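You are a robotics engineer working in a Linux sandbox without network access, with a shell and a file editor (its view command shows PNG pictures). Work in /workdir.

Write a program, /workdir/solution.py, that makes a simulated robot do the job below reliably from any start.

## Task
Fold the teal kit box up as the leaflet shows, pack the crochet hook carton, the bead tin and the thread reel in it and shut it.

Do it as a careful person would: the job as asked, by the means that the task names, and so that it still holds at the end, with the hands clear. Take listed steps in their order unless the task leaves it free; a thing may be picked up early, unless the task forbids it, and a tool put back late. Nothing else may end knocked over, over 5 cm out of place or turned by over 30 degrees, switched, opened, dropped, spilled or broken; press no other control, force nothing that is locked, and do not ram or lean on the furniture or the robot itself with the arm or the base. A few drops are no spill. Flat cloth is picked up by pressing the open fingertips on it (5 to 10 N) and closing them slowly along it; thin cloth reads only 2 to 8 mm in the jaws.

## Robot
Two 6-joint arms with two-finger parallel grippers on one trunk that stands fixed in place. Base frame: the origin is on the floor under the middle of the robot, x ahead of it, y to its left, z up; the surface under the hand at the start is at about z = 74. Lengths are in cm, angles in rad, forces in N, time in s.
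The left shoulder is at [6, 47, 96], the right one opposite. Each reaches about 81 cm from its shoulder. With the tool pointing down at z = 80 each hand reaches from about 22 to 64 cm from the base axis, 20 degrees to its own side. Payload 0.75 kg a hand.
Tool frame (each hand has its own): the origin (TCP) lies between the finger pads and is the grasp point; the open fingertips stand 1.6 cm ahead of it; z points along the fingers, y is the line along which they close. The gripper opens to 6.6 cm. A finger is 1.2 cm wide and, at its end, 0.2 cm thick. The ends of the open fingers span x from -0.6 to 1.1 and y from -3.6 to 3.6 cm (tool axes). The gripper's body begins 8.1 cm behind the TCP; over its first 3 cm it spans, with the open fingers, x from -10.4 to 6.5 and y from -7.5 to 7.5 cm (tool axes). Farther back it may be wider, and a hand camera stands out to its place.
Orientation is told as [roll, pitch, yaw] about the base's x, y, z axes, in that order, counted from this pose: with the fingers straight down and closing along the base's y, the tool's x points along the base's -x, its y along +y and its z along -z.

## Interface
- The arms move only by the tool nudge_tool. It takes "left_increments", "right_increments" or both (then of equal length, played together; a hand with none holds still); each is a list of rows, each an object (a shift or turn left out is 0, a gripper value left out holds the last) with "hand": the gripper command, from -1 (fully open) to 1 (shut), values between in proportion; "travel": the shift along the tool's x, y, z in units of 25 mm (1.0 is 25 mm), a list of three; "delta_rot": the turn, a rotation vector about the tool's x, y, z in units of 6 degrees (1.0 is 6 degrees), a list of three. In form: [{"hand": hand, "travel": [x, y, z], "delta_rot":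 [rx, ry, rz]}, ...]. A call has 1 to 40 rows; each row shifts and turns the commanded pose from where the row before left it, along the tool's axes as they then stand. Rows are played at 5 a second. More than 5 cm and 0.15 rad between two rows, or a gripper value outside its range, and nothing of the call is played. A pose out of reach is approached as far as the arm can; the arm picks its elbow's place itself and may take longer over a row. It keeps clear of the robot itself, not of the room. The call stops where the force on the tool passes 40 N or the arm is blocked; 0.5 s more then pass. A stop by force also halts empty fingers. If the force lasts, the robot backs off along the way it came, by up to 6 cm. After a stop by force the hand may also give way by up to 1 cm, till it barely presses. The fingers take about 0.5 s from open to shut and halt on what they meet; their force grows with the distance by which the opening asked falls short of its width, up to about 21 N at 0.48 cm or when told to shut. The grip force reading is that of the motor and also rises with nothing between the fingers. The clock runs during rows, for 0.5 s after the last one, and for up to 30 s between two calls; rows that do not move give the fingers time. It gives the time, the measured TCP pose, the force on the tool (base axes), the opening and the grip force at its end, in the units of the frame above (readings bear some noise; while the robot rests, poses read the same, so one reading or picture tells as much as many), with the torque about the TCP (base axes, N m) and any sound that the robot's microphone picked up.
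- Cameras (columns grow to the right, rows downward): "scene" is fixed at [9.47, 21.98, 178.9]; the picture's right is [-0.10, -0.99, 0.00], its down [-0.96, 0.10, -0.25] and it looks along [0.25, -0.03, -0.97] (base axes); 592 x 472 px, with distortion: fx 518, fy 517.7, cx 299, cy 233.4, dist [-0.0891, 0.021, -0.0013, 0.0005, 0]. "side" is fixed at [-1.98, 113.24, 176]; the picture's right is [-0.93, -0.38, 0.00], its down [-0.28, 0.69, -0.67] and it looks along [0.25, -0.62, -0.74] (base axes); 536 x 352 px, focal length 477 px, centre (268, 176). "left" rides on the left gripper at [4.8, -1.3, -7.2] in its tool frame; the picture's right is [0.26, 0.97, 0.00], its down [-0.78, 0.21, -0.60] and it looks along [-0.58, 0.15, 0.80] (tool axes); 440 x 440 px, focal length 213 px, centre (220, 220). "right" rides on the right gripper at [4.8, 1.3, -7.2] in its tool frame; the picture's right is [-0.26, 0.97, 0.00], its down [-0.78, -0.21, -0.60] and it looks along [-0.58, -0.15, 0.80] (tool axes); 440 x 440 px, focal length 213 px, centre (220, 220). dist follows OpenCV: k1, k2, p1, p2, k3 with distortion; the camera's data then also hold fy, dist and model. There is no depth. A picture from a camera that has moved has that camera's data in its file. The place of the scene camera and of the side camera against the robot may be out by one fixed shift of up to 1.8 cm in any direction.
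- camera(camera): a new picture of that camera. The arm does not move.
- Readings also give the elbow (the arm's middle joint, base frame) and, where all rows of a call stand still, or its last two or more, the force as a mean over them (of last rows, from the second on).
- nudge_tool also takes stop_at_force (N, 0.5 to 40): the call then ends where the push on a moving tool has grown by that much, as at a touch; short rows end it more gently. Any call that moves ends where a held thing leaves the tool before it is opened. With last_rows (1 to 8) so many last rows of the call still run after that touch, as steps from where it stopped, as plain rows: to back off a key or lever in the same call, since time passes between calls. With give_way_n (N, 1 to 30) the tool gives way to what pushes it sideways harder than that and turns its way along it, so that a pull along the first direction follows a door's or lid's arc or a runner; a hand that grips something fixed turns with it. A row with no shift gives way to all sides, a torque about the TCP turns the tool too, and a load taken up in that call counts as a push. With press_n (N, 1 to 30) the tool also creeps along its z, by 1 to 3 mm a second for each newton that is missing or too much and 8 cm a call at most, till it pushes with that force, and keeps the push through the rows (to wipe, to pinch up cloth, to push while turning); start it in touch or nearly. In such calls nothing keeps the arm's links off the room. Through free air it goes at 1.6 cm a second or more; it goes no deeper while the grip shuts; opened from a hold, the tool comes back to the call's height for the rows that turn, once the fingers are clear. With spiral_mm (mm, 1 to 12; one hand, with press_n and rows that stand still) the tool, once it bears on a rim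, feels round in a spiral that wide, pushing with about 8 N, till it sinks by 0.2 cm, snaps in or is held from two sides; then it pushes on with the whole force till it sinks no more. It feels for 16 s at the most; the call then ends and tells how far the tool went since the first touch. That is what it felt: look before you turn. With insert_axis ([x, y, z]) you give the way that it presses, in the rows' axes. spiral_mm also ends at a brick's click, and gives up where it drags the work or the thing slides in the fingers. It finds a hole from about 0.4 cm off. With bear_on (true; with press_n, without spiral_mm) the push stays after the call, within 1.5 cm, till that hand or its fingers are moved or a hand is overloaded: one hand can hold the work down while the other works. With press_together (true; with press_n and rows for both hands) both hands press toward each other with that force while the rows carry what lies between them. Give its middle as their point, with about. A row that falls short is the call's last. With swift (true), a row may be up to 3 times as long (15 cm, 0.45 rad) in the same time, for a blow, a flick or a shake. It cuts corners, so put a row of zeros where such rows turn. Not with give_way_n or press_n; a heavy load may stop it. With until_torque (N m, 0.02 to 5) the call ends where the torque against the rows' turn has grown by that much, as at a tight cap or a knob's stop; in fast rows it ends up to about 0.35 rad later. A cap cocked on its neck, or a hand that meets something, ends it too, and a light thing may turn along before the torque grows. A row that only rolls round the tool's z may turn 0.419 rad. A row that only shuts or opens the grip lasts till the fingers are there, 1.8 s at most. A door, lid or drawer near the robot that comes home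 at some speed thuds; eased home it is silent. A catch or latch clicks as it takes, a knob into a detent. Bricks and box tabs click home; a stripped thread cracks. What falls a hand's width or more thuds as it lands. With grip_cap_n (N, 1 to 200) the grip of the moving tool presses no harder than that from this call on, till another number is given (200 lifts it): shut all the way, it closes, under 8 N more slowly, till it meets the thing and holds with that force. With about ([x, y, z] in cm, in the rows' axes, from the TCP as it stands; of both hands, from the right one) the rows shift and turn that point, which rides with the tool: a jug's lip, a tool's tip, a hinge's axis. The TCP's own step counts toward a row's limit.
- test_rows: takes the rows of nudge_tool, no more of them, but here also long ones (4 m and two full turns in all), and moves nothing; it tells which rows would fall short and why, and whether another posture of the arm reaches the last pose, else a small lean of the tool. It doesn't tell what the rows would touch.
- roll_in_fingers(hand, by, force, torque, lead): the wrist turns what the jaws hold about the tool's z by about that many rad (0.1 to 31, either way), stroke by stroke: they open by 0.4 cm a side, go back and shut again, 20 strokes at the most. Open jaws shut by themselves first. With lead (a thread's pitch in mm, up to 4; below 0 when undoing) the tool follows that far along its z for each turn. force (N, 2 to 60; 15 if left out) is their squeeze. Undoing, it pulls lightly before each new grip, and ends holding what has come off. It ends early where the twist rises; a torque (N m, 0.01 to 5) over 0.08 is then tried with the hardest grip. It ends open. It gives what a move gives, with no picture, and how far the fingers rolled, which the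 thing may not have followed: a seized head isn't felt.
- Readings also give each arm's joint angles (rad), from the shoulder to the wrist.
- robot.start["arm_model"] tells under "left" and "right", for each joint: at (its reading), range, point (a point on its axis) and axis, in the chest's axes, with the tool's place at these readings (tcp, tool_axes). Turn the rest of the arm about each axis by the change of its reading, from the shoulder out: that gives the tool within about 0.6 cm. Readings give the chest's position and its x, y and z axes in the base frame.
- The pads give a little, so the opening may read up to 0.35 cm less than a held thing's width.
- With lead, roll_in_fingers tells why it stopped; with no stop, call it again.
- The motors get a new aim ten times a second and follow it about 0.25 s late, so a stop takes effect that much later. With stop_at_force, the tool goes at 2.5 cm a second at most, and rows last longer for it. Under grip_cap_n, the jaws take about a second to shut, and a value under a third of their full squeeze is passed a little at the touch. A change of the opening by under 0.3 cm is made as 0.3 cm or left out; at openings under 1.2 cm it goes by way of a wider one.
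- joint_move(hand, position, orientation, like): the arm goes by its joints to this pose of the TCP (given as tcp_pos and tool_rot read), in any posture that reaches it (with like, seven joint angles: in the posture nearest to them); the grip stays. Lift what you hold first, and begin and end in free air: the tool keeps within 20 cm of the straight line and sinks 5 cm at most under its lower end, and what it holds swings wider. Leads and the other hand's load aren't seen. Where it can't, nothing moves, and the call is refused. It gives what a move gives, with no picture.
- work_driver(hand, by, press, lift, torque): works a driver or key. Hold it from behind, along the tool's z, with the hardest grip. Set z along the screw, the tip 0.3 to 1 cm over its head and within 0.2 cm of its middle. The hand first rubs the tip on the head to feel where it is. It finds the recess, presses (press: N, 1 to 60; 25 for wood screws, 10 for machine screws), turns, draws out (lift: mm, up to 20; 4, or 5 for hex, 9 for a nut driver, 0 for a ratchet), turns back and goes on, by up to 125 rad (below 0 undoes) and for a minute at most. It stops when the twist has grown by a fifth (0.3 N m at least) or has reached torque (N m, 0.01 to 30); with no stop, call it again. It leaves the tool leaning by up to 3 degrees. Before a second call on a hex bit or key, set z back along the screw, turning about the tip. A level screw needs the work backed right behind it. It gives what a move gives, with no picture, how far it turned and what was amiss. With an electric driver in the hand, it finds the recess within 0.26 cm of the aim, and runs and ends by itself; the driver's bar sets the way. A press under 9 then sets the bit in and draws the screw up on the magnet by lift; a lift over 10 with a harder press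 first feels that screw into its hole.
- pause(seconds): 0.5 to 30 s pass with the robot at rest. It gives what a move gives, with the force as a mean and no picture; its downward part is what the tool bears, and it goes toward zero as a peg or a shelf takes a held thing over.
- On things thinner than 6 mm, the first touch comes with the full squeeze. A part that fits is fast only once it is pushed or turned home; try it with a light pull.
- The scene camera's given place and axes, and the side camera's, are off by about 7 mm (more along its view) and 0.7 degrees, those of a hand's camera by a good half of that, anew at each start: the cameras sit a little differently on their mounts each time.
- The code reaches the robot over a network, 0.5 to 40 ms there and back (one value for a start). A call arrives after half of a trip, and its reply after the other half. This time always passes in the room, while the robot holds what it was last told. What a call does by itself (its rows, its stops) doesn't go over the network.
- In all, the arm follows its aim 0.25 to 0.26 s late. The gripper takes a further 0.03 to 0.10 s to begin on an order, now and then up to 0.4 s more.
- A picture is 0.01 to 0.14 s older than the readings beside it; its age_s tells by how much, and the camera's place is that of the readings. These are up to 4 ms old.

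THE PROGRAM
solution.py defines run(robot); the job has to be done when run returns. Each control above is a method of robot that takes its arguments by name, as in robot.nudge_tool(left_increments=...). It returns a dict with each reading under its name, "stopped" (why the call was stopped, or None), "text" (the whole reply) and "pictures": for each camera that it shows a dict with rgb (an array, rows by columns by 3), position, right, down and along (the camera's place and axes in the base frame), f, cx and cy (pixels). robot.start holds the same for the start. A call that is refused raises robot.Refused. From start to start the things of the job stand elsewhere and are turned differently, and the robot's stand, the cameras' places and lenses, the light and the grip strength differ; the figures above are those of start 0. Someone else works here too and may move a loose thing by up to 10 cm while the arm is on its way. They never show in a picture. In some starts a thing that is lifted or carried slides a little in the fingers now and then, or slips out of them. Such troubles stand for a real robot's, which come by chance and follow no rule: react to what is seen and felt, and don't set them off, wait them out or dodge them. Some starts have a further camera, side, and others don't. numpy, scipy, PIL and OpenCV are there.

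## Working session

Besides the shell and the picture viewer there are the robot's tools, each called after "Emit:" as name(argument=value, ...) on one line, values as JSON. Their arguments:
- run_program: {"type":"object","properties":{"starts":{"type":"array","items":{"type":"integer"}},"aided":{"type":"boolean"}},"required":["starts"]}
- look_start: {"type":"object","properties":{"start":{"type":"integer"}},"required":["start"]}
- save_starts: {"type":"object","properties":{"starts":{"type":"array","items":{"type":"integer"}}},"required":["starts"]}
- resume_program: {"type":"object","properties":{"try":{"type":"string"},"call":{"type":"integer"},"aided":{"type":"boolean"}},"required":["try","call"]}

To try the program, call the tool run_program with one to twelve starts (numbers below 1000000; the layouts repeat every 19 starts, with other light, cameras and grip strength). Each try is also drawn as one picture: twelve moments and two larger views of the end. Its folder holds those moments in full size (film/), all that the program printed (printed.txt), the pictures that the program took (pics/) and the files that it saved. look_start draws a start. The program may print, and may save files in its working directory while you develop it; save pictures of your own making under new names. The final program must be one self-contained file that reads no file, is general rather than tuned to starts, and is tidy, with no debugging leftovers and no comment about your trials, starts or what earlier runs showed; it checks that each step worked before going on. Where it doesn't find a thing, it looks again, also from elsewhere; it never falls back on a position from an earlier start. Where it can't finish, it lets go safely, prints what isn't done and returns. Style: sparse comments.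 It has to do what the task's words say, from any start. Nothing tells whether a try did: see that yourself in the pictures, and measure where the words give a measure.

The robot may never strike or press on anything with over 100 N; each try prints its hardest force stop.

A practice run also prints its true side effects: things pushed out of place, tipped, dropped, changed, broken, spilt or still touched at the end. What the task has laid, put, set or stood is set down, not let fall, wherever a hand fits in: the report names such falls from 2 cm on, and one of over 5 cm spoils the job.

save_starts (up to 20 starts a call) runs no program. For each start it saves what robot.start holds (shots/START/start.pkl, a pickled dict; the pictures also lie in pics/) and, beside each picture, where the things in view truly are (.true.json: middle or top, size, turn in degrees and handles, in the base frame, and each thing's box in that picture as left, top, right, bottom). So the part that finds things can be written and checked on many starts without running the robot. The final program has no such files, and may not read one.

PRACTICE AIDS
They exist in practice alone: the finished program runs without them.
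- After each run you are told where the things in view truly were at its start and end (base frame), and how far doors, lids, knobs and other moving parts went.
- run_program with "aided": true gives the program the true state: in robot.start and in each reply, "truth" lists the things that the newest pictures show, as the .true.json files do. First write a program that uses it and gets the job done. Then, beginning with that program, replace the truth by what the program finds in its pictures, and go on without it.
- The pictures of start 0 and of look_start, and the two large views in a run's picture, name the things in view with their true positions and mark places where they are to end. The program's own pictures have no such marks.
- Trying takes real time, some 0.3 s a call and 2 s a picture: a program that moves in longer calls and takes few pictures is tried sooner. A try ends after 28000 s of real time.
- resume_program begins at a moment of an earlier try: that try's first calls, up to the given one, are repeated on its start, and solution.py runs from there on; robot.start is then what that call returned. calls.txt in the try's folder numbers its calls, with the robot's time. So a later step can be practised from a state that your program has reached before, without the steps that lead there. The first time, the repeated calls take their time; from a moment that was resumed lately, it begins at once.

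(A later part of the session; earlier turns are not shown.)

```bash
cd /workdir; for s in 1 11 4; do echo "#### $s"; awk '/== 6/,0' runs/052_start$s/trace.txt | grep -v "\. travel" | cut -c1-210 | head -24; done
```

```text
#### 1
341 == 6 lock the front wall
341 slide_box [38.5, -1.5] 1.5
341 hold_down -2 6 30 180 -38
343   . hold_down  L7 (-2.20 5.90 0.33) g0.00/17 F[8, -12, 18] ns=85 nfe=87 nbe=-26 fs=90 ffe=88 fbe=-27 box [38.6, -1.0, 74.1] 1.0 t0
345   SEE sr q0.02 0.00 0 (38.6 -1.2 2) d(0.21 -0.13 0.7) iw 22~3[23] nfe 93~2[87] 
345 roll_front_over
347   . roll_front_over  R26 (4.48 -7.53 5.99) g4.58/1 F[-10, -7, 6] fw=76 t=18 iw=60 ns=85 nfe=88 nbe=-26 fs=89 ffe=89 fbe=-27 box [38.6, -0.8, 74.1] 1.0 t0
348   . roll_front_over  R9 (4.46 -7.14 4.32) g3.34/0 F[-12, -11, 4] fw=83 t=16 iw=107 ns=89 nfe=89 nbe=-26 fs=89 ffe=89 fbe=-27 box [38.6, -0.8, 74.1] 1.0 t0
349   . roll_front_over  R4 (4.49 -7.20 2.48) g2.06/1 F[-12, -10, 4] fw=90 t=18 iw=139 ns=90 nfe=90 nbe=-26 fs=90 ffe=90 fbe=-27 box [38.6, -0.8, 74.1] 1.0 t0
350   .   R4 (4.40 -7.69 2.20) g0.61/4 F[14, 19, -5] fw=90 t=52 iw=127 ns=90 nfe=90 nbe=-26 fs=90 ffe=90 fbe=-27 box [38.5, -0.8, 74.1] 1.0 t0
351   .   R3 (4.37 -7.73 2.19) g0.55/12 F[13, 18, 0] fw=90 t=54 iw=126 ns=90 nfe=90 nbe=-26 fs=90 ffe=90 fbe=-27 box [38.5, -0.8, 74.1] 1.0 t0
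351 press_home
352   . press_home  L40 (-7.17 -4.97 9.02) g0.00/17 F[0, 4, 4] fw=90 t=54 iw=125 ns=90 nfe=90 nbe=-26 fs=90 ffe=90 fbe=-27 box [38.7, -1.4, 74.2] 2.0 t0
353   . press_home  L4 (-5.16 -7.82 7.04) g0.00/17 F[-6, 15, 3] fw=90 t=54 iw=125 ns=90 nfe=90 nbe=-26 fs=90 ffe=90 fbe=-27 box [38.7, -1.4, 74.2] 2.0 t0
354   . press_home  L3 (-5.32 -7.93 5.85) g0.00/17 F[-3, 12, 4] fw=90 t=54 iw=125 ns=90 nfe=90 nbe=-26 fs=90 ffe=90 fbe=-27 box [38.7, -1.4, 74.2] 2.0 t0
355   . press_home  L3 (-5.47 -7.80 5.61) g0.00/17 F[5, -3, 14] fw=90 t=55 iw=125 ns=90 nfe=90 nbe=-26 fs=90 ffe=90 fbe=-27 box [38.6, -1.4, 74.2] 2.0 t0
356   . press_home  L2 (-5.67 -7.59 5.48) g0.00/16 F[6, -4, 21] fw=90 t=58 iw=122 bw=-1 ns=90 nfe=90 nbe=-26 fs=90 ffe=90 fbe=-27 box [38.6, -1.3, 74.2] 2.0 t1
357   . press_home  L2 (-6.44 -7.08 3.98) g0.00/17 F[10, -18, 21] fw=90 t=57 iw=122 ns=88 nfe=90 nbe=-26 fs=90 ffe=90 fbe=-27 box [38.5, -1.4, 74.2] 2.0 t0
358   . press_home  L2 (-6.53 -6.98 3.91) g0.00/17 F[12, -16, 28] fw=90 t=57 iw=123 ns=88 nfe=90 nbe=-26 fs=90 ffe=90 fbe=-27 box [38.4, -1.3, 74.2] 2.0 t1
359   . press_home  L13 (-10.40 -1.37 9.29) g0.00/18 F[2, -14, -4] fw=90 t=56 iw=124 ns=88 nfe=90 nbe=-26 fs=90 ffe=90 fbe=-27 box [38.5, -1.6, 74.2] 3.0 t1
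360   .   R7 (4.51 -8.36 8.77) g2.83/0 F[0, -2, -7] fw=61 t=31 iw=78 bw=1 ns=89 nfe=88 nbe=-26 fs=90 ffe=88 fbe=-27 box [38.5, -1.3, 74.2] 3.0 t0
361   MISS left [-0.06 -0.09 -0.48] 1.9
364   SEE sr q0.02 0.13 2 (38.7 -2.0 4) d(0.35 -0.65 0.7)  NET p fw t
365   .   L3 (-7.09 46.34 22.07) g6.58/0 F[8, -2, 3] fw=52 t=31 iw=74 ns=89 nfe=87 ffe=88 box [38.5, -1.3, 74.1] 3.0 t0
#### 11
321 == 6 lock the front wall
321 slide_box [38.5, -1.5] 1.5
321 hold_down -2 6 30 180 -38
323   . hold_down  L7 (-2.14 5.73 0.39) g0.00/16 F[8, -12, 20] ns=86 nfe=86 nbe=-34 fs=86 ffe=86 fbe=-14 box [39.1, -1.6, 74.1] -1.0 t0
325   SEE sr q0.02 0.00 0 (38.9 -1.5 -0) d(0.10 -0.14 0.9) iw 21~3[27] nfe 93~2[86] 
325 roll_front_over
327   . roll_front_over  R26 (4.56 -7.83 5.99) g4.58/0 F[-10, -8, 6] fw=73 t=14 iw=66 ns=86 nfe=88 nbe=-34 fs=85 ffe=88 fbe=-14 box [39.0, -1.5, 74.1] 0.0 t0
328   . roll_front_over  R9 (4.59 -7.25 4.42) g3.43/1 F[-12, -11, 5] fw=82 t=13 iw=107 ns=89 nfe=89 nbe=-34 fs=89 ffe=89 fbe=-14 box [39.0, -1.5, 74.1] 0.0 t0
329   . roll_front_over  R4 (4.63 -7.30 2.53) g2.02/1 F[-10, -10, 4] fw=90 t=18 iw=138 ns=90 nfe=90 nbe=-34 fs=89 ffe=90 fbe=-14 box [39.0, -1.5, 74.1] 0.0 t0
330   .   R4 (4.49 -7.83 2.24) g0.62/5 F[16, 20, -6] fw=90 t=51 iw=127 ns=90 nfe=90 nbe=-34 fs=90 ffe=90 fbe=-14 box [38.9, -1.5, 74.1] -1.0 t0
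331   .   R3 (4.46 -7.85 2.23) g0.55/11 F[10, 15, -8] fw=90 t=53 iw=126 ns=90 nfe=90 nbe=-34 fs=90 ffe=90 fbe=-14 box [38.9, -1.5, 74.1] -1.0 t0
331 press_home
332   . press_home  L40 (-7.26 -5.04 8.86) g0.00/17 F[0, -4, 4] fw=90 t=54 iw=125 ns=90 nfe=90 nbe=-34 fs=90 ffe=90 fbe=-14 box [39.1, -2.0, 74.2] -1.0 t0
333   . press_home  L4 (-5.35 -7.70 6.85) g0.00/17 F[-5, 16, 4] fw=90 t=54 iw=125 ns=90 nfe=90 nbe=-34 fs=90 ffe=90 fbe=-14 box [39.1, -2.0, 74.2] -1.0 t0
334   . press_home  L3 (-5.30 -8.16 5.87) g0.00/17 F[-4, 15, 4] fw=90 t=54 iw=125 ns=90 nfe=90 nbe=-34 fs=90 ffe=90 fbe=-14 box [39.1, -2.1, 74.2] -1.0 t0
335   . press_home  L3 (-5.45 -8.07 5.75) g0.00/17 F[4, -4, 13] fw=90 t=55 iw=125 ns=90 nfe=90 nbe=-34 fs=90 ffe=90 fbe=-14 box [39.1, -2.0, 74.2] -1.0 t1
336   . press_home  L2 (-5.56 -7.99 5.71) g0.00/17 F[5, 4, 16] fw=90 t=55 iw=124 ns=90 nfe=90 nbe=-34 fs=90 ffe=90 fbe=-14 box [39.0, -2.0, 74.1] -1.0 t0 >> left hand out of reach, approached as far as the arm 
337   . press_home  L8 (-5.58 -7.99 5.71) g0.00/16 F[5, 3, 16] fw=90 t=56 iw=124 ns=90 nfe=90 nbe=-34 fs=90 ffe=90 fbe=-14 box [39.0, -1.9, 74.1] -1.0 t0 >> left hand out of reach, approached as far as the arm 
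338   . press_home  L8 (-5.59 -7.98 5.71) g0.00/17 F[4, 2, 17] fw=90 t=56 iw=124 ns=90 nfe=90 nbe=-34 fs=90 ffe=90 fbe=-14 box [39.0, -1.9, 74.1] -1.0 t0 >> left hand out of reach, approached as far as the arm 
339   . press_home  L8 (-5.60 -7.96 5.71) g0.00/16 F[4, 2, 17] fw=90 t=56 iw=124 ns=90 nfe=90 nbe=-34 fs=90 ffe=90 fbe=-14 box [39.0, -1.9, 74.1] -1.0 t0 >> left hand out of reach, approached as far as the arm 
340   .   R7 (4.54 -8.55 8.91) g3.06/0 F[-1, -2, -6] fw=90 t=90 iw=75 ns=90 nfe=90 nbe=-34 fs=90 ffe=90 fbe=-14 box [38.9, -1.9, 74.1] -1.0 t0
341   MISS left [-1.35  0.25 -0.53] 4.3
344   SEE sr q0.01 0.12 1 (38.3 -1.0 -1) d(0.38 -0.58 0.9)  NET fw t iw
345   .   L3 (-12.10 45.10 22.03) g6.56/0 F[2, 1, 6] fw=52 t=44 iw=69 nfe=88 nbe=-34 ffe=86 box [38.2, -0.7, 74.1] -2.0 t0
#### 4
354 == 6 lock the front wall
354 slide_box [38.5, -1.5] 1.5
354 hold_down -2 6 30 180 -38
356   . hold_down  L7 (-2.24 5.86 0.25) g0.00/23 F[8, -13, 20] ns=82 nfe=86 nbe=-14 fs=86 ffe=87 fbe=-9 box [38.9, -0.5, 74.1] 1.0 t0
358   SEE sr q0.01 0.00 1 (38.7 -1.1 1) d(-0.05 -0.17 0.1) iw 20~3[18] 
358 roll_front_over
360   . roll_front_over  R27 (4.70 -7.85 6.05) g4.56/0 F[-10, -7, 5] fw=89 t=9 iw=35 ns=82 nfe=90 nbe=-14 fs=86 ffe=90 fbe=-9 box [38.8, -0.4, 74.1] 1.0 t0
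361   . roll_front_over  R9 (4.79 -7.35 4.80) g3.44/0 F[-13, -11, 5] fw=91 t=13 iw=93 ns=83 nfe=91 nbe=-14 fs=86 ffe=92 fbe=-9 box [38.8, -0.4, 74.1] 1.0 t0
362   . roll_front_over  R4 (4.83 -7.02 4.50) g2.11/6 F[-18, -17, 21] fw=90 t=15 iw=107 ns=84 nfe=91 nbe=-14 fs=86 ffe=91 fbe=-9 box [38.8, -0.3, 74.1] 1.0 t0
363   .   R4 (4.87 -7.29 4.37) g1.59/20 F[6, 12, 12] fw=90 t=15 iw=118 ns=85 nfe=90 nbe=-14 fs=86 ffe=90 fbe=-9 box [38.8, -0.3, 74.1] 1.0 t0
364   .   R3 (4.89 -7.38 4.30) g1.40/10 F[-3, 3, 6] fw=90 t=18 iw=122 ns=86 nfe=90 nbe=-14 fs=86 ffe=90 fbe=-9 box [38.8, -0.3, 74.1] 1.0 t0
364 press_home
365   . press_home  L40 (-7.06 -5.09 8.98) g0.00/23 F[1, -3, 4] fw=90 t=28 iw=129 bw=-1 ns=88 nfe=90 nbe=-14 fs=88 ffe=90 fbe=-9 box [38.9, -0.4, 74.2] 1.0 t1
366   . press_home  L4 (-4.94 -7.89 6.75) g0.00/23 F[-6, 16, 4] fw=90 t=29 iw=129 bw=-1 ns=88 nfe=90 nbe=-14 fs=88 ffe=90 fbe=-9 box [39.0, -0.4, 74.2] 1.0 t1
366   MISS left [ 0.55  0.2  -0.41] 0.6
367   . press_home  L3 (-5.18 -8.17 6.32) g0.00/23 F[1, -2, 4] fw=90 t=30 iw=129 bw=-1 ns=88 nfe=90 nbe=-14 fs=88 ffe=90 fbe=-9 box [39.0, -0.5, 74.2] 1.0 t1
368   . press_home  L3 (-5.49 -7.74 5.80) g0.00/22 F[7, -8, 14] fw=90 t=39 iw=128 ns=88 nfe=90 nbe=-14 fs=88 ffe=90 fbe=-9 box [39.0, -0.5, 74.1] 1.0 t0
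369   . press_home  L2 (-5.61 -7.52 5.71) g0.00/23 F[8, -5, 20] fw=90 t=53 iw=125 ns=88 nfe=90 nbe=-14 fs=88 ffe=90 fbe=-9 box [39.0, -0.5, 74.1] 1.0 t0
370   . press_home  L2 (-6.50 -6.87 4.19) g0.00/23 F[7, -4, 23] fw=90 t=72 iw=108 bw=1 ns=88 nfe=90 nbe=-14 fs=89 ffe=90 fbe=-9 box [38.9, -0.5, 74.1] 2.0 t0
371   . press_home  L2 (-6.51 -6.86 4.19) g0.00/23 F[7, -3, 22] fw=90 t=72 iw=108 bw=1 ns=88 nfe=90 nbe=-14 fs=89 ffe=90 fbe=-9 box [38.9, -0.5, 74.1] 2.0 t0 >> left hand out of reach, approached as far as the 
372   . press_home  L9 (-6.51 -6.86 4.19) g0.00/22 F[6, -3, 22] fw=90 t=71 iw=109 bw=1 ns=88 nfe=90 nbe=-14 fs=89 ffe=90 fbe=-9 box [38.9, -0.5, 74.1] 2.0 t0 >> left hand out of reach, approached as far as the 
373   . press_home  L9 (-6.51 -6.86 4.19) g0.00/22 F[9, -16, 24] fw=90 t=71 iw=109 bw=1 ns=88 nfe=90 nbe=-14 fs=89 ffe=90 fbe=-9 box [38.9, -0.5, 74.1] 2.0 t0 >> left hand out of reach, approached as far as the
374   . press_home  L9 (-6.52 -6.86 4.19) g0.00/23 F[10, -15, 22] fw=90 t=71 iw=110 bw=1 ns=88 nfe=90 nbe=-14 fs=89 ffe=90 fbe=-9 box [38.9, -0.5, 74.1] 2.0 t0 >> left hand out of reach, approached as far as th
375   .   R7 (4.10 -8.56 8.40) g2.98/0 F[-4, -1, -9] fw=89 t=52 iw=111 bw=6 ns=87 nw=4 nfe=90 nbe=-6 fs=88 ffe=90 fbe=-9 box [38.4, -1.0, 77.4] -1.0 t23
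```

```bash
cd /workdir && for s in 2 3 9 14 0 6; do echo "#### $s"; awk '/== 6/,/== 7/' runs/052_start$s/trace.txt | grep -v "\. travel" | cut -c1-200 | head -19 | tail -16; done
```

```text
#### 2
281   . hold_down  L7 (-2.21 6.01 0.28) g0.00/23 F[11, -12, 19] ns=87 nfe=87 nbe=-16 fs=86 ffe=85 fbe=-14 box [40.2, -1.0, 74.1] 0.0 t0
283   SEE sr q0.01 0.00 0 (38.8 -1.1 0) d(0.03 -0.05 0.4) iw 19~3[22] 
283 roll_front_over
285   . roll_front_over  R27 (4.48 -7.71 5.96) g4.58/1 F[-9, -7, 6] fw=75 t=16 iw=62 ns=87 nfe=88 nbe=-16 fs=86 ffe=88 fbe=-14 box [40.1, -0.9, 74.1] 1.0 t0
286   . roll_front_over  R9 (4.53 -7.19 4.26) g3.40/1 F[-12, -10, 4] fw=82 t=14 iw=108 ns=89 nfe=89 nbe=-16 fs=89 ffe=89 fbe=-14 box [40.1, -0.8, 74.1] 1.0 t0
287   . roll_front_over  R4 (4.54 -7.27 2.55) g1.98/1 F[-11, -10, 6] fw=90 t=18 iw=139 ns=90 nfe=90 nbe=-16 fs=90 ffe=90 fbe=-14 box [40.1, -0.8, 74.1] 1.0 t0
288   .   R4 (4.49 -7.80 2.35) g0.55/11 F[-3, -4, 1] fw=90 t=53 iw=126 ns=90 nfe=90 nbe=-16 fs=90 ffe=90 fbe=-14 box [40.1, -0.9, 74.1] 0.0 t0 >> stopped in row 4 (right hand): the held thing left the
289   .   L5 (-2.22 5.87 0.29) g0.00/23 F[2, -5, 19] R5 (4.32 -7.85 2.34) g0.55/10 F[-8, -4, 1] fw=90 t=54 iw=125 ns=90 nfe=90 nbe=-16 fs=90 ffe=90 fbe=-14 box [40.0, -0.9, 74.1] 0.0 t0
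290   .   R3 (4.25 -7.87 2.34) g0.55/11 F[-4, 1, 4] fw=90 t=54 iw=125 ns=90 nfe=90 nbe=-16 fs=90 ffe=90 fbe=-14 box [40.0, -0.9, 74.1] 0.0 t0
290 press_home
291   . press_home  L40 (-7.48 -5.12 8.89) g0.00/23 F[0, 0, 4] fw=90 t=55 iw=124 bw=-1 ns=90 nfe=90 nbe=-16 fs=90 ffe=90 fbe=-14 box [40.0, -0.9, 74.2] 0.0 t1
292   . press_home  L4 (-5.41 -7.74 6.84) g0.00/23 F[-4, 16, 4] fw=90 t=55 iw=124 bw=-1 ns=90 nfe=90 nbe=-16 fs=90 ffe=90 fbe=-14 box [40.0, -1.0, 74.2] 0.0 t1
293   . press_home  L3 (-5.49 -8.07 5.81) g0.00/23 F[-4, 15, 5] fw=90 t=55 iw=124 bw=-1 ns=90 nfe=90 nbe=-16 fs=90 ffe=90 fbe=-14 box [40.0, -1.0, 74.2] 0.0 t1
294   . press_home  L3 (-5.60 -7.97 5.59) g0.00/23 F[2, 2, 12] fw=90 t=56 iw=124 ns=90 nfe=90 nbe=-16 fs=90 ffe=90 fbe=-14 box [40.0, -1.0, 74.1] 0.0 t0
295   . press_home  L2 (-5.66 -7.88 5.55) g0.00/23 F[10, -20, 18] fw=90 t=58 iw=122 ns=90 nfe=90 nbe=-16 fs=90 ffe=90 fbe=-14 box [40.0, -1.0, 74.1] 0.0 t0
296   . press_home  L2 (-5.85 -7.69 5.32) g0.00/23 F[14, -25, 23] fw=90 t=88 iw=93 ns=90 nfe=90 nbe=-16 fs=90 ffe=90 fbe=-14 box [39.9, -0.9, 74.1] -1.0 t0 >> heard: click, click
#### 3
296   . hold_down  L7 (-2.28 6.15 0.26) g0.00/26 F[3, -9, 19] ns=86 nfe=87 nbe=-17 fs=87 ffe=86 fbe=-13 box [39.2, -0.7, 74.1] 0.0 t0
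298   SEE sr q0.01 0.00 0 (39.0 -1.1 1) d(-0.02 -0.15 0.6) iw 18~3[19] nfe 93~2[87] nbe -18~2[-17] fbe -13~2[-13] 
298 roll_front_over
300   . roll_front_over  R27 (4.75 -7.64 5.97) g4.56/0 F[-10, -9, 6] fw=90 t=10 iw=38 ns=86 nfe=90 nbe=-17 fs=86 ffe=90 fbe=-13 box [39.2, -0.6, 74.1] 1.0 t0
301   . roll_front_over  R9 (4.71 -7.22 4.29) g3.39/0 F[-10, -11, 4] fw=90 t=17 iw=106 ns=86 nfe=90 nbe=-17 fs=86 ffe=90 fbe=-13 box [39.2, -0.6, 74.1] 1.0 t0
302   . roll_front_over  R4 (4.59 -7.17 2.76) g1.96/1 F[-11, -9, 6] fw=90 t=26 iw=130 ns=87 nfe=90 nbe=-17 fs=87 ffe=90 fbe=-13 box [39.1, -0.6, 74.1] 1.0 t0
303   .   R4 (4.56 -7.66 2.49) g0.56/9 F[4, 6, 1] fw=90 t=54 iw=125 ns=88 nfe=90 nbe=-17 fs=88 ffe=90 fbe=-13 box [39.1, -0.6, 74.1] 1.0 t0 >> stopped in row 4 (right hand): the held thing left the to
304   .   L5 (-2.23 6.13 0.23) g0.00/26 F[2, -6, 21] R5 (4.54 -7.68 2.47) g0.56/10 F[14, 18, 7] fw=90 t=55 iw=124 ns=88 nfe=90 nbe=-17 fs=88 ffe=90 fbe=-13 box [39.1, -0.6, 74.1] 0.0 t0
305   .   R3 (4.53 -7.70 2.47) g0.56/13 F[5, 10, 5] fw=90 t=55 iw=124 ns=88 nfe=90 nbe=-17 fs=88 ffe=90 fbe=-13 box [39.1, -0.6, 74.1] 0.0 t0
305 press_home
306   . press_home  L40 (-7.66 -4.96 9.07) g0.00/26 F[0, -4, 4] fw=90 t=56 iw=124 bw=-2 ns=88 nfe=90 nbe=-17 fs=88 ffe=90 fbe=-13 box [39.1, -0.8, 74.3] 0.0 t1
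307   . press_home  L4 (-5.62 -7.77 7.15) g0.00/26 F[-4, 18, 4] fw=90 t=56 iw=124 bw=-2 ns=88 nfe=90 nbe=-17 fs=88 ffe=90 fbe=-13 box [39.1, -0.8, 74.3] 0.0 t1
308   . press_home  L3 (-5.43 -7.90 5.71) g0.00/26 F[-6, 17, 5] fw=90 t=56 iw=124 bw=-2 ns=88 nfe=90 nbe=-17 fs=88 ffe=90 fbe=-13 box [39.1, -0.8, 74.3] 0.0 t1
309   . press_home  L3 (-5.50 -7.88 5.63) g0.00/26 F[4, -2, 14] fw=90 t=56 iw=124 ns=88 nfe=90 nbe=-17 fs=88 ffe=90 fbe=-13 box [39.2, -0.9, 74.1] 0.0 t0
310   . press_home  L2 (-5.59 -7.70 5.56) g0.00/25 F[8, -7, 20] fw=90 t=60 iw=120 ns=88 nfe=90 nbe=-17 fs=88 ffe=90 fbe=-13 box [39.2, -0.9, 74.1] 0.0 t0
311   . press_home  L2 (-5.71 -7.57 5.45) g0.00/26 F[9, -7, 27] fw=90 t=77 iw=103 ns=89 nfe=90 nbe=-17 fs=89 ffe=90 fbe=-13 box [39.1, -0.9, 74.1] -1.0 t0
#### 9
298   . hold_down  L7 (-2.05 5.87 0.32) g0.00/20 F[3, -9, 19] ns=84 nfe=86 nbe=-22 fs=86 fw=1 ffe=87 fbe=-13 box [39.8, -1.2, 74.1] 1.0 t0
300   SEE sr q0.02 0.00 0 (39.3 -1.4 1) d(0.03 -0.07 0.4) iw 22~3[24] 
300 roll_front_over
302   . roll_front_over  R26 (4.71 -7.83 6.06) g4.60/1 F[-11, -8, 6] fw=74 t=17 iw=59 ns=83 nfe=87 nbe=-22 fs=86 ffe=88 fbe=-13 box [39.7, -1.1, 74.1] 1.0 t0
303   . roll_front_over  R9 (4.70 -7.27 4.53) g3.45/0 F[-11, -10, 5] fw=82 t=15 iw=101 ns=88 nfe=89 nbe=-22 fs=88 ffe=89 fbe=-13 box [39.7, -1.1, 74.1] 1.0 t0
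304   . roll_front_over  R4 (4.67 -7.39 2.65) g1.93/1 F[-11, -10, 4] fw=90 t=18 iw=139 ns=90 nfe=90 nbe=-22 fs=90 ffe=90 fbe=-13 box [39.7, -1.0, 74.1] 1.0 t0
305   .   R4 (4.58 -7.96 2.33) g0.57/7 F[-5, -4, -1] fw=90 t=54 iw=126 ns=90 nfe=90 nbe=-22 fs=90 ffe=90 fbe=-13 box [39.7, -1.1, 74.1] 1.0 t0 >> stopped in row 4 (right hand): the held thing left the
306   .   L5 (-2.17 5.91 0.31) g0.00/20 F[6, -12, 19] R5 (4.48 -7.94 2.32) g0.57/7 F[7, 10, 4] fw=90 t=54 iw=125 ns=90 nfe=90 nbe=-22 fs=90 ffe=90 fbe=-13 box [39.6, -1.1, 74.1] 1.0 t0
307   .   R3 (4.44 -7.94 2.32) g0.55/12 F[-6, -4, 1] fw=90 t=54 iw=125 ns=90 nfe=90 nbe=-22 fs=90 ffe=90 fbe=-13 box [39.6, -1.1, 74.1] 1.0 t0
307 press_home
308   . press_home  L40 (-7.45 -5.13 8.93) g0.00/20 F[1, -3, 4] fw=90 t=55 iw=125 bw=-1 ns=90 nfe=90 nbe=-22 fs=90 ffe=90 fbe=-13 box [39.6, -1.2, 74.2] 1.0 t1
309   . press_home  L4 (-5.37 -7.77 6.87) g0.00/20 F[-5, 16, 4] fw=90 t=55 iw=125 bw=-1 ns=90 nfe=90 nbe=-22 fs=90 ffe=90 fbe=-13 box [39.6, -1.2, 74.2] 1.0 t1
310   . press_home  L3 (-5.42 -7.98 5.88) g0.00/20 F[-6, 17, 5] fw=90 t=55 iw=125 bw=-1 ns=90 nfe=90 nbe=-22 fs=90 ffe=90 fbe=-13 box [39.6, -1.3, 74.2] 1.0 t1
311   . press_home  L3 (-5.47 -7.91 5.80) g0.00/20 F[6, -7, 13] fw=90 t=55 iw=124 ns=90 nfe=90 nbe=-22 fs=90 ffe=90 fbe=-13 box [39.6, -1.3, 74.1] 1.0 t0
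312   . press_home  L2 (-5.59 -7.75 5.73) g0.00/20 F[6, -1, 19] fw=90 t=60 iw=120 ns=90 nfe=90 nbe=-22 fs=90 ffe=90 fbe=-13 box [39.5, -1.3, 74.1] 1.0 t0
313   . press_home  L2 (-5.75 -7.59 5.49) g0.00/19 F[11, -13, 26] fw=90 t=89 iw=91 ns=89 nfe=90 nbe=-22 fs=89 ffe=90 fbe=-13 box [39.4, -1.2, 74.1] 1.0 t0 >> heard: click, click
#### 14
395   . hold_down  L7 (-2.17 5.72 0.38) g0.00/21 F[-2, -4, 24] ns=86 nfe=87 nbe=-29 fs=89 ffe=86 fbe=-11 box [38.8, -1.5, 74.1] 1.0 t0
397   SEE sr q0.03 0.00 2 (39.0 -1.6 1) d(0.05 -0.03 -0.2) iw 26~2[26] nfe 90~2[87] 
397 roll_front_over
399   . roll_front_over  R26 (4.78 -7.83 6.01) g4.58/1 F[-10, -8, 6] fw=79 t=15 iw=59 ns=86 nfe=88 nbe=-29 fs=88 ffe=89 fbe=-11 box [38.8, -1.5, 74.1] 1.0 t0
400   . roll_front_over  R9 (4.86 -7.34 4.23) g3.40/1 F[-12, -11, 4] fw=86 t=15 iw=107 ns=87 nfe=89 nbe=-29 fs=88 ffe=89 fbe=-11 box [38.8, -1.5, 74.1] 1.0 t0
401   . roll_front_over  R4 (4.82 -7.74 2.30) g1.86/1 F[-10, -10, 4] fw=90 t=36 iw=128 ns=88 nfe=90 nbe=-29 fs=88 ffe=90 fbe=-11 box [38.8, -1.4, 74.1] 1.0 t0
402   .   R4 (4.83 -8.05 2.13) g0.57/8 F[5, 4, 1] fw=90 t=54 iw=125 ns=88 nfe=90 nbe=-29 fs=88 ffe=90 fbe=-11 box [38.9, -1.4, 74.1] 1.0 t0 >> stopped in row 4 (right hand): the held thing left the to
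403   .   L5 (-2.16 6.01 0.37) g0.00/21 F[8, -14, 19] R5 (4.60 -7.96 2.15) g0.57/8 F[17, 20, -8] fw=90 t=54 iw=125 ns=88 nfe=90 nbe=-29 fs=88 ffe=90 fbe=-11 box [38.7, -1.3, 74.1] 0.0 t0
404   .   R3 (4.55 -7.95 2.15) g0.55/12 F[16, 19, -3] fw=90 t=54 iw=125 ns=88 nfe=90 nbe=-29 fs=88 ffe=90 fbe=-11 box [38.7, -1.3, 74.1] 0.0 t0
404 press_home
405   . press_home  L40 (-7.34 -5.06 9.00) g0.00/21 F[0, -2, 4] fw=90 t=55 iw=125 ns=88 nfe=90 nbe=-29 fs=88 ffe=90 fbe=-11 box [38.8, -1.6, 74.2] 0.0 t0
406   . press_home  L4 (-5.45 -7.91 7.00) g0.00/21 F[-3, 6, 3] fw=90 t=55 iw=125 ns=88 nfe=90 nbe=-29 fs=88 ffe=90 fbe=-11 box [38.8, -1.6, 74.3] 0.0 t0
407   . press_home  L3 (-5.41 -8.21 6.21) g0.00/21 F[-2, 4, 5] fw=90 t=55 iw=125 ns=88 nfe=90 nbe=-29 fs=88 ffe=90 fbe=-11 box [38.8, -1.6, 74.3] 0.0 t0
408   . press_home  L3 (-5.58 -7.98 6.01) g0.00/21 F[6, -9, 14] fw=90 t=55 iw=124 ns=89 nfe=90 nbe=-29 fs=88 ffe=90 fbe=-11 box [38.8, -1.6, 74.3] 1.0 t1
409   . press_home  L2 (-5.67 -7.85 5.95) g0.00/21 F[6, -6, 22] fw=90 t=68 iw=112 ns=89 nfe=90 nbe=-29 fs=89 ffe=90 fbe=-11 box [38.8, -1.6, 74.3] 1.0 t1
410   . press_home  L2 (-5.79 -7.67 5.78) g0.00/22 F[10, -15, 27] fw=90 t=84 iw=96 ns=89 nfe=90 nbe=-29 fs=89 ffe=90 fbe=-11 box [38.7, -1.5, 74.3] 0.0 t1
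#### 0
272   . hold_down  L7 (-2.15 5.76 0.35) g0.00/17 F[5, -11, 19] ns=80 nfe=85 nbe=-17 fs=87 ffe=86 fbe=-9 box [39.1, -1.6, 74.1] 0.0 t0
274   SEE sr q0.02 0.00 0 (38.9 -1.7 1) d(0.49 -0.32 0.9) iw 24~3[22] 
274 roll_front_over
276   . roll_front_over  R26 (4.68 -7.84 6.05) g4.58/1 F[-10, -8, 6] fw=73 t=14 iw=59 ns=80 nfe=86 nbe=-17 fs=86 ffe=88 fbe=-9 box [39.1, -1.4, 74.1] 0.0 t0
277   . roll_front_over  R9 (4.73 -7.07 4.77) g3.41/1 F[-11, -9, 6] fw=79 t=13 iw=101 ns=88 nfe=89 nbe=-17 fs=88 ffe=89 fbe=-9 box [39.1, -1.4, 74.1] 0.0 t0
278   . roll_front_over  R4 (4.72 -7.02 2.95) g1.68/2 F[-12, -9, 7] fw=90 t=20 iw=139 ns=90 nfe=90 nbe=-17 fs=90 ffe=90 fbe=-9 box [39.1, -1.4, 74.1] 0.0 t0
279   .   R4 (4.22 -7.60 2.60) g0.70/4 F[-2, -2, 0] fw=90 t=51 iw=126 ns=90 nfe=90 nbe=-17 fs=90 ffe=90 fbe=-9 box [38.8, -1.6, 74.1] -1.0 t0 >> stopped in row 4 (right hand): the held thing left the 
280   .   L5 (-2.42 5.94 0.37) g0.00/16 F[8, -14, 18] R5 (4.22 -7.59 2.61) g0.67/3 F[-10, -5, 4] fw=90 t=51 iw=126 ns=90 nfe=90 nbe=-17 fs=90 ffe=90 fbe=-9 box [38.8, -1.6, 74.1] -1.0 t0
281   .   R3 (4.23 -7.59 2.59) g0.54/12 F[-15, -10, 2] fw=90 t=54 iw=126 ns=90 nfe=90 nbe=-17 fs=90 ffe=90 fbe=-9 box [38.8, -1.5, 74.1] -1.0 t0
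281 press_home
282   . press_home  L40 (-7.54 -5.12 8.87) g0.00/16 F[0, -3, 5] fw=90 t=55 iw=125 bw=-1 ns=90 nfe=90 nbe=-17 fs=90 ffe=90 fbe=-9 box [39.1, -1.8, 74.2] -1.0 t0
283   . press_home  L4 (-5.46 -7.69 7.02) g0.00/17 F[-4, 13, 3] fw=90 t=55 iw=125 bw=-1 ns=90 nfe=90 nbe=-17 fs=90 ffe=90 fbe=-9 box [39.1, -1.8, 74.2] -1.0 t0
284   . press_home  L3 (-5.37 -8.32 6.05) g0.00/16 F[1, 0, 4] fw=90 t=55 iw=125 bw=-1 ns=90 nfe=90 nbe=-17 fs=90 ffe=90 fbe=-9 box [39.1, -1.8, 74.2] -1.0 t1
285   . press_home  L3 (-5.43 -8.21 5.95) g0.00/16 F[3, -1, 15] fw=90 t=55 iw=124 ns=90 nfe=90 nbe=-17 fs=90 ffe=90 fbe=-9 box [39.1, -1.8, 74.1] -1.0 t0
286   . press_home  L2 (-5.51 -8.11 5.92) g0.00/17 F[10, -17, 21] fw=90 t=58 iw=122 ns=90 nfe=90 nbe=-17 fs=90 ffe=90 fbe=-9 box [39.1, -1.8, 74.1] -1.0 t0
287   . press_home  L2 (-5.54 -8.07 5.88) g0.00/16 F[12, -22, 22] fw=90 t=62 iw=118 ns=90 nfe=90 nbe=-17 fs=90 ffe=90 fbe=-9 box [39.1, -1.8, 74.1] -1.0 t0 >> left hand out of reach, approached as far
#### 6
541   . hold_down  L7 (-2.06 6.04 0.26) g0.00/26 F[11, -13, 21] ns=88 nfe=87 nbe=-27 fs=88 ffe=85 fbe=-19 box [38.0, -1.4, 74.1] 0.0 t0
543   SEE sr q0.03 0.00 0 (38.6 -1.4 0) d(0.17 -0.18 0.2) iw 22~3[28] nfe 94~2[87] 
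543 roll_front_over
545   . roll_front_over  R26 (4.64 -7.96 6.02) g4.59/0 F[-8, -7, 4] fw=70 t=14 iw=70 ns=87 nfe=88 nbe=-27 fs=86 ffe=88 fbe=-19 box [37.9, -1.3, 74.1] 0.0 t0
546   . roll_front_over  R9 (4.69 -7.25 4.66) g3.39/0 F[-10, -10, 7] fw=80 t=13 iw=107 ns=90 nfe=89 nbe=-27 fs=90 ffe=89 fbe=-19 box [37.9, -1.3, 74.1] 0.0 t0
547   . roll_front_over  R4 (4.64 -7.26 2.80) g1.95/1 F[-10, -9, 6] fw=91 t=17 iw=141 ns=91 nfe=90 nbe=-27 fs=90 ffe=90 fbe=-19 box [37.9, -1.3, 74.1] 0.0 t0
548   .   R4 (4.57 -7.74 2.57) g0.54/13 F[-6, -6, 0] fw=90 t=53 iw=126 ns=91 nfe=90 nbe=-27 fs=91 ffe=90 fbe=-19 box [37.9, -1.3, 74.1] 0.0 t0 >> stopped in row 4 (right hand): the held thing left the
549   .   L5 (-2.15 6.16 0.26) g0.00/26 F[2, -8, 18] R5 (4.42 -7.73 2.57) g0.54/14 F[-12, -9, 2] fw=90 t=54 iw=126 ns=91 nfe=90 nbe=-27 fs=91 ffe=90 fbe=-19 box [37.8, -1.3, 74.1] -1.0 t0
550   .   R3 (4.40 -7.72 2.56) g0.54/13 F[-11, -8, 2] fw=90 t=54 iw=126 ns=91 nfe=90 nbe=-27 fs=91 ffe=90 fbe=-19 box [37.8, -1.2, 74.1] -1.0 t0
550 press_home
551   . press_home  L40 (-7.45 -4.95 8.80) g0.00/26 F[0, 0, 4] fw=90 t=55 iw=125 bw=-1 ns=91 nfe=90 nbe=-27 fs=91 ffe=90 fbe=-19 box [37.9, -1.4, 74.2] 0.0 t0
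552   . press_home  L4 (-5.34 -7.81 6.95) g0.00/26 F[-4, 15, 4] fw=90 t=55 iw=125 bw=-1 ns=91 nfe=90 nbe=-27 fs=91 ffe=90 fbe=-19 box [37.9, -1.4, 74.2] 0.0 t0
553   . press_home  L3 (-5.33 -8.03 6.01) g0.00/25 F[-3, 8, 4] fw=90 t=55 iw=125 bw=-1 ns=91 nfe=90 nbe=-27 fs=91 ffe=90 fbe=-19 box [37.9, -1.4, 74.2] 0.0 t0
554   . press_home  L3 (-5.45 -7.82 5.57) g0.00/25 F[4, 1, 14] fw=90 t=55 iw=125 ns=91 nfe=90 nbe=-27 fs=91 ffe=90 fbe=-19 box [37.9, -1.4, 74.1] 0.0 t0
555   . press_home  L2 (-5.57 -7.64 5.54) g0.00/26 F[8, -6, 21] fw=90 t=56 iw=123 ns=91 nfe=90 nbe=-27 fs=91 ffe=90 fbe=-19 box [37.9, -1.4, 74.1] 0.0 t0
556   . press_home  L2 (-5.63 -7.53 5.42) g0.00/25 F[10, -8, 25] fw=90 t=74 iw=106 ns=91 nfe=90 nbe=-27 fs=91 ffe=90 fbe=-19 box [37.9, -1.4, 74.1] 0.0 t0 >> left hand out of reach, approached as far 
```

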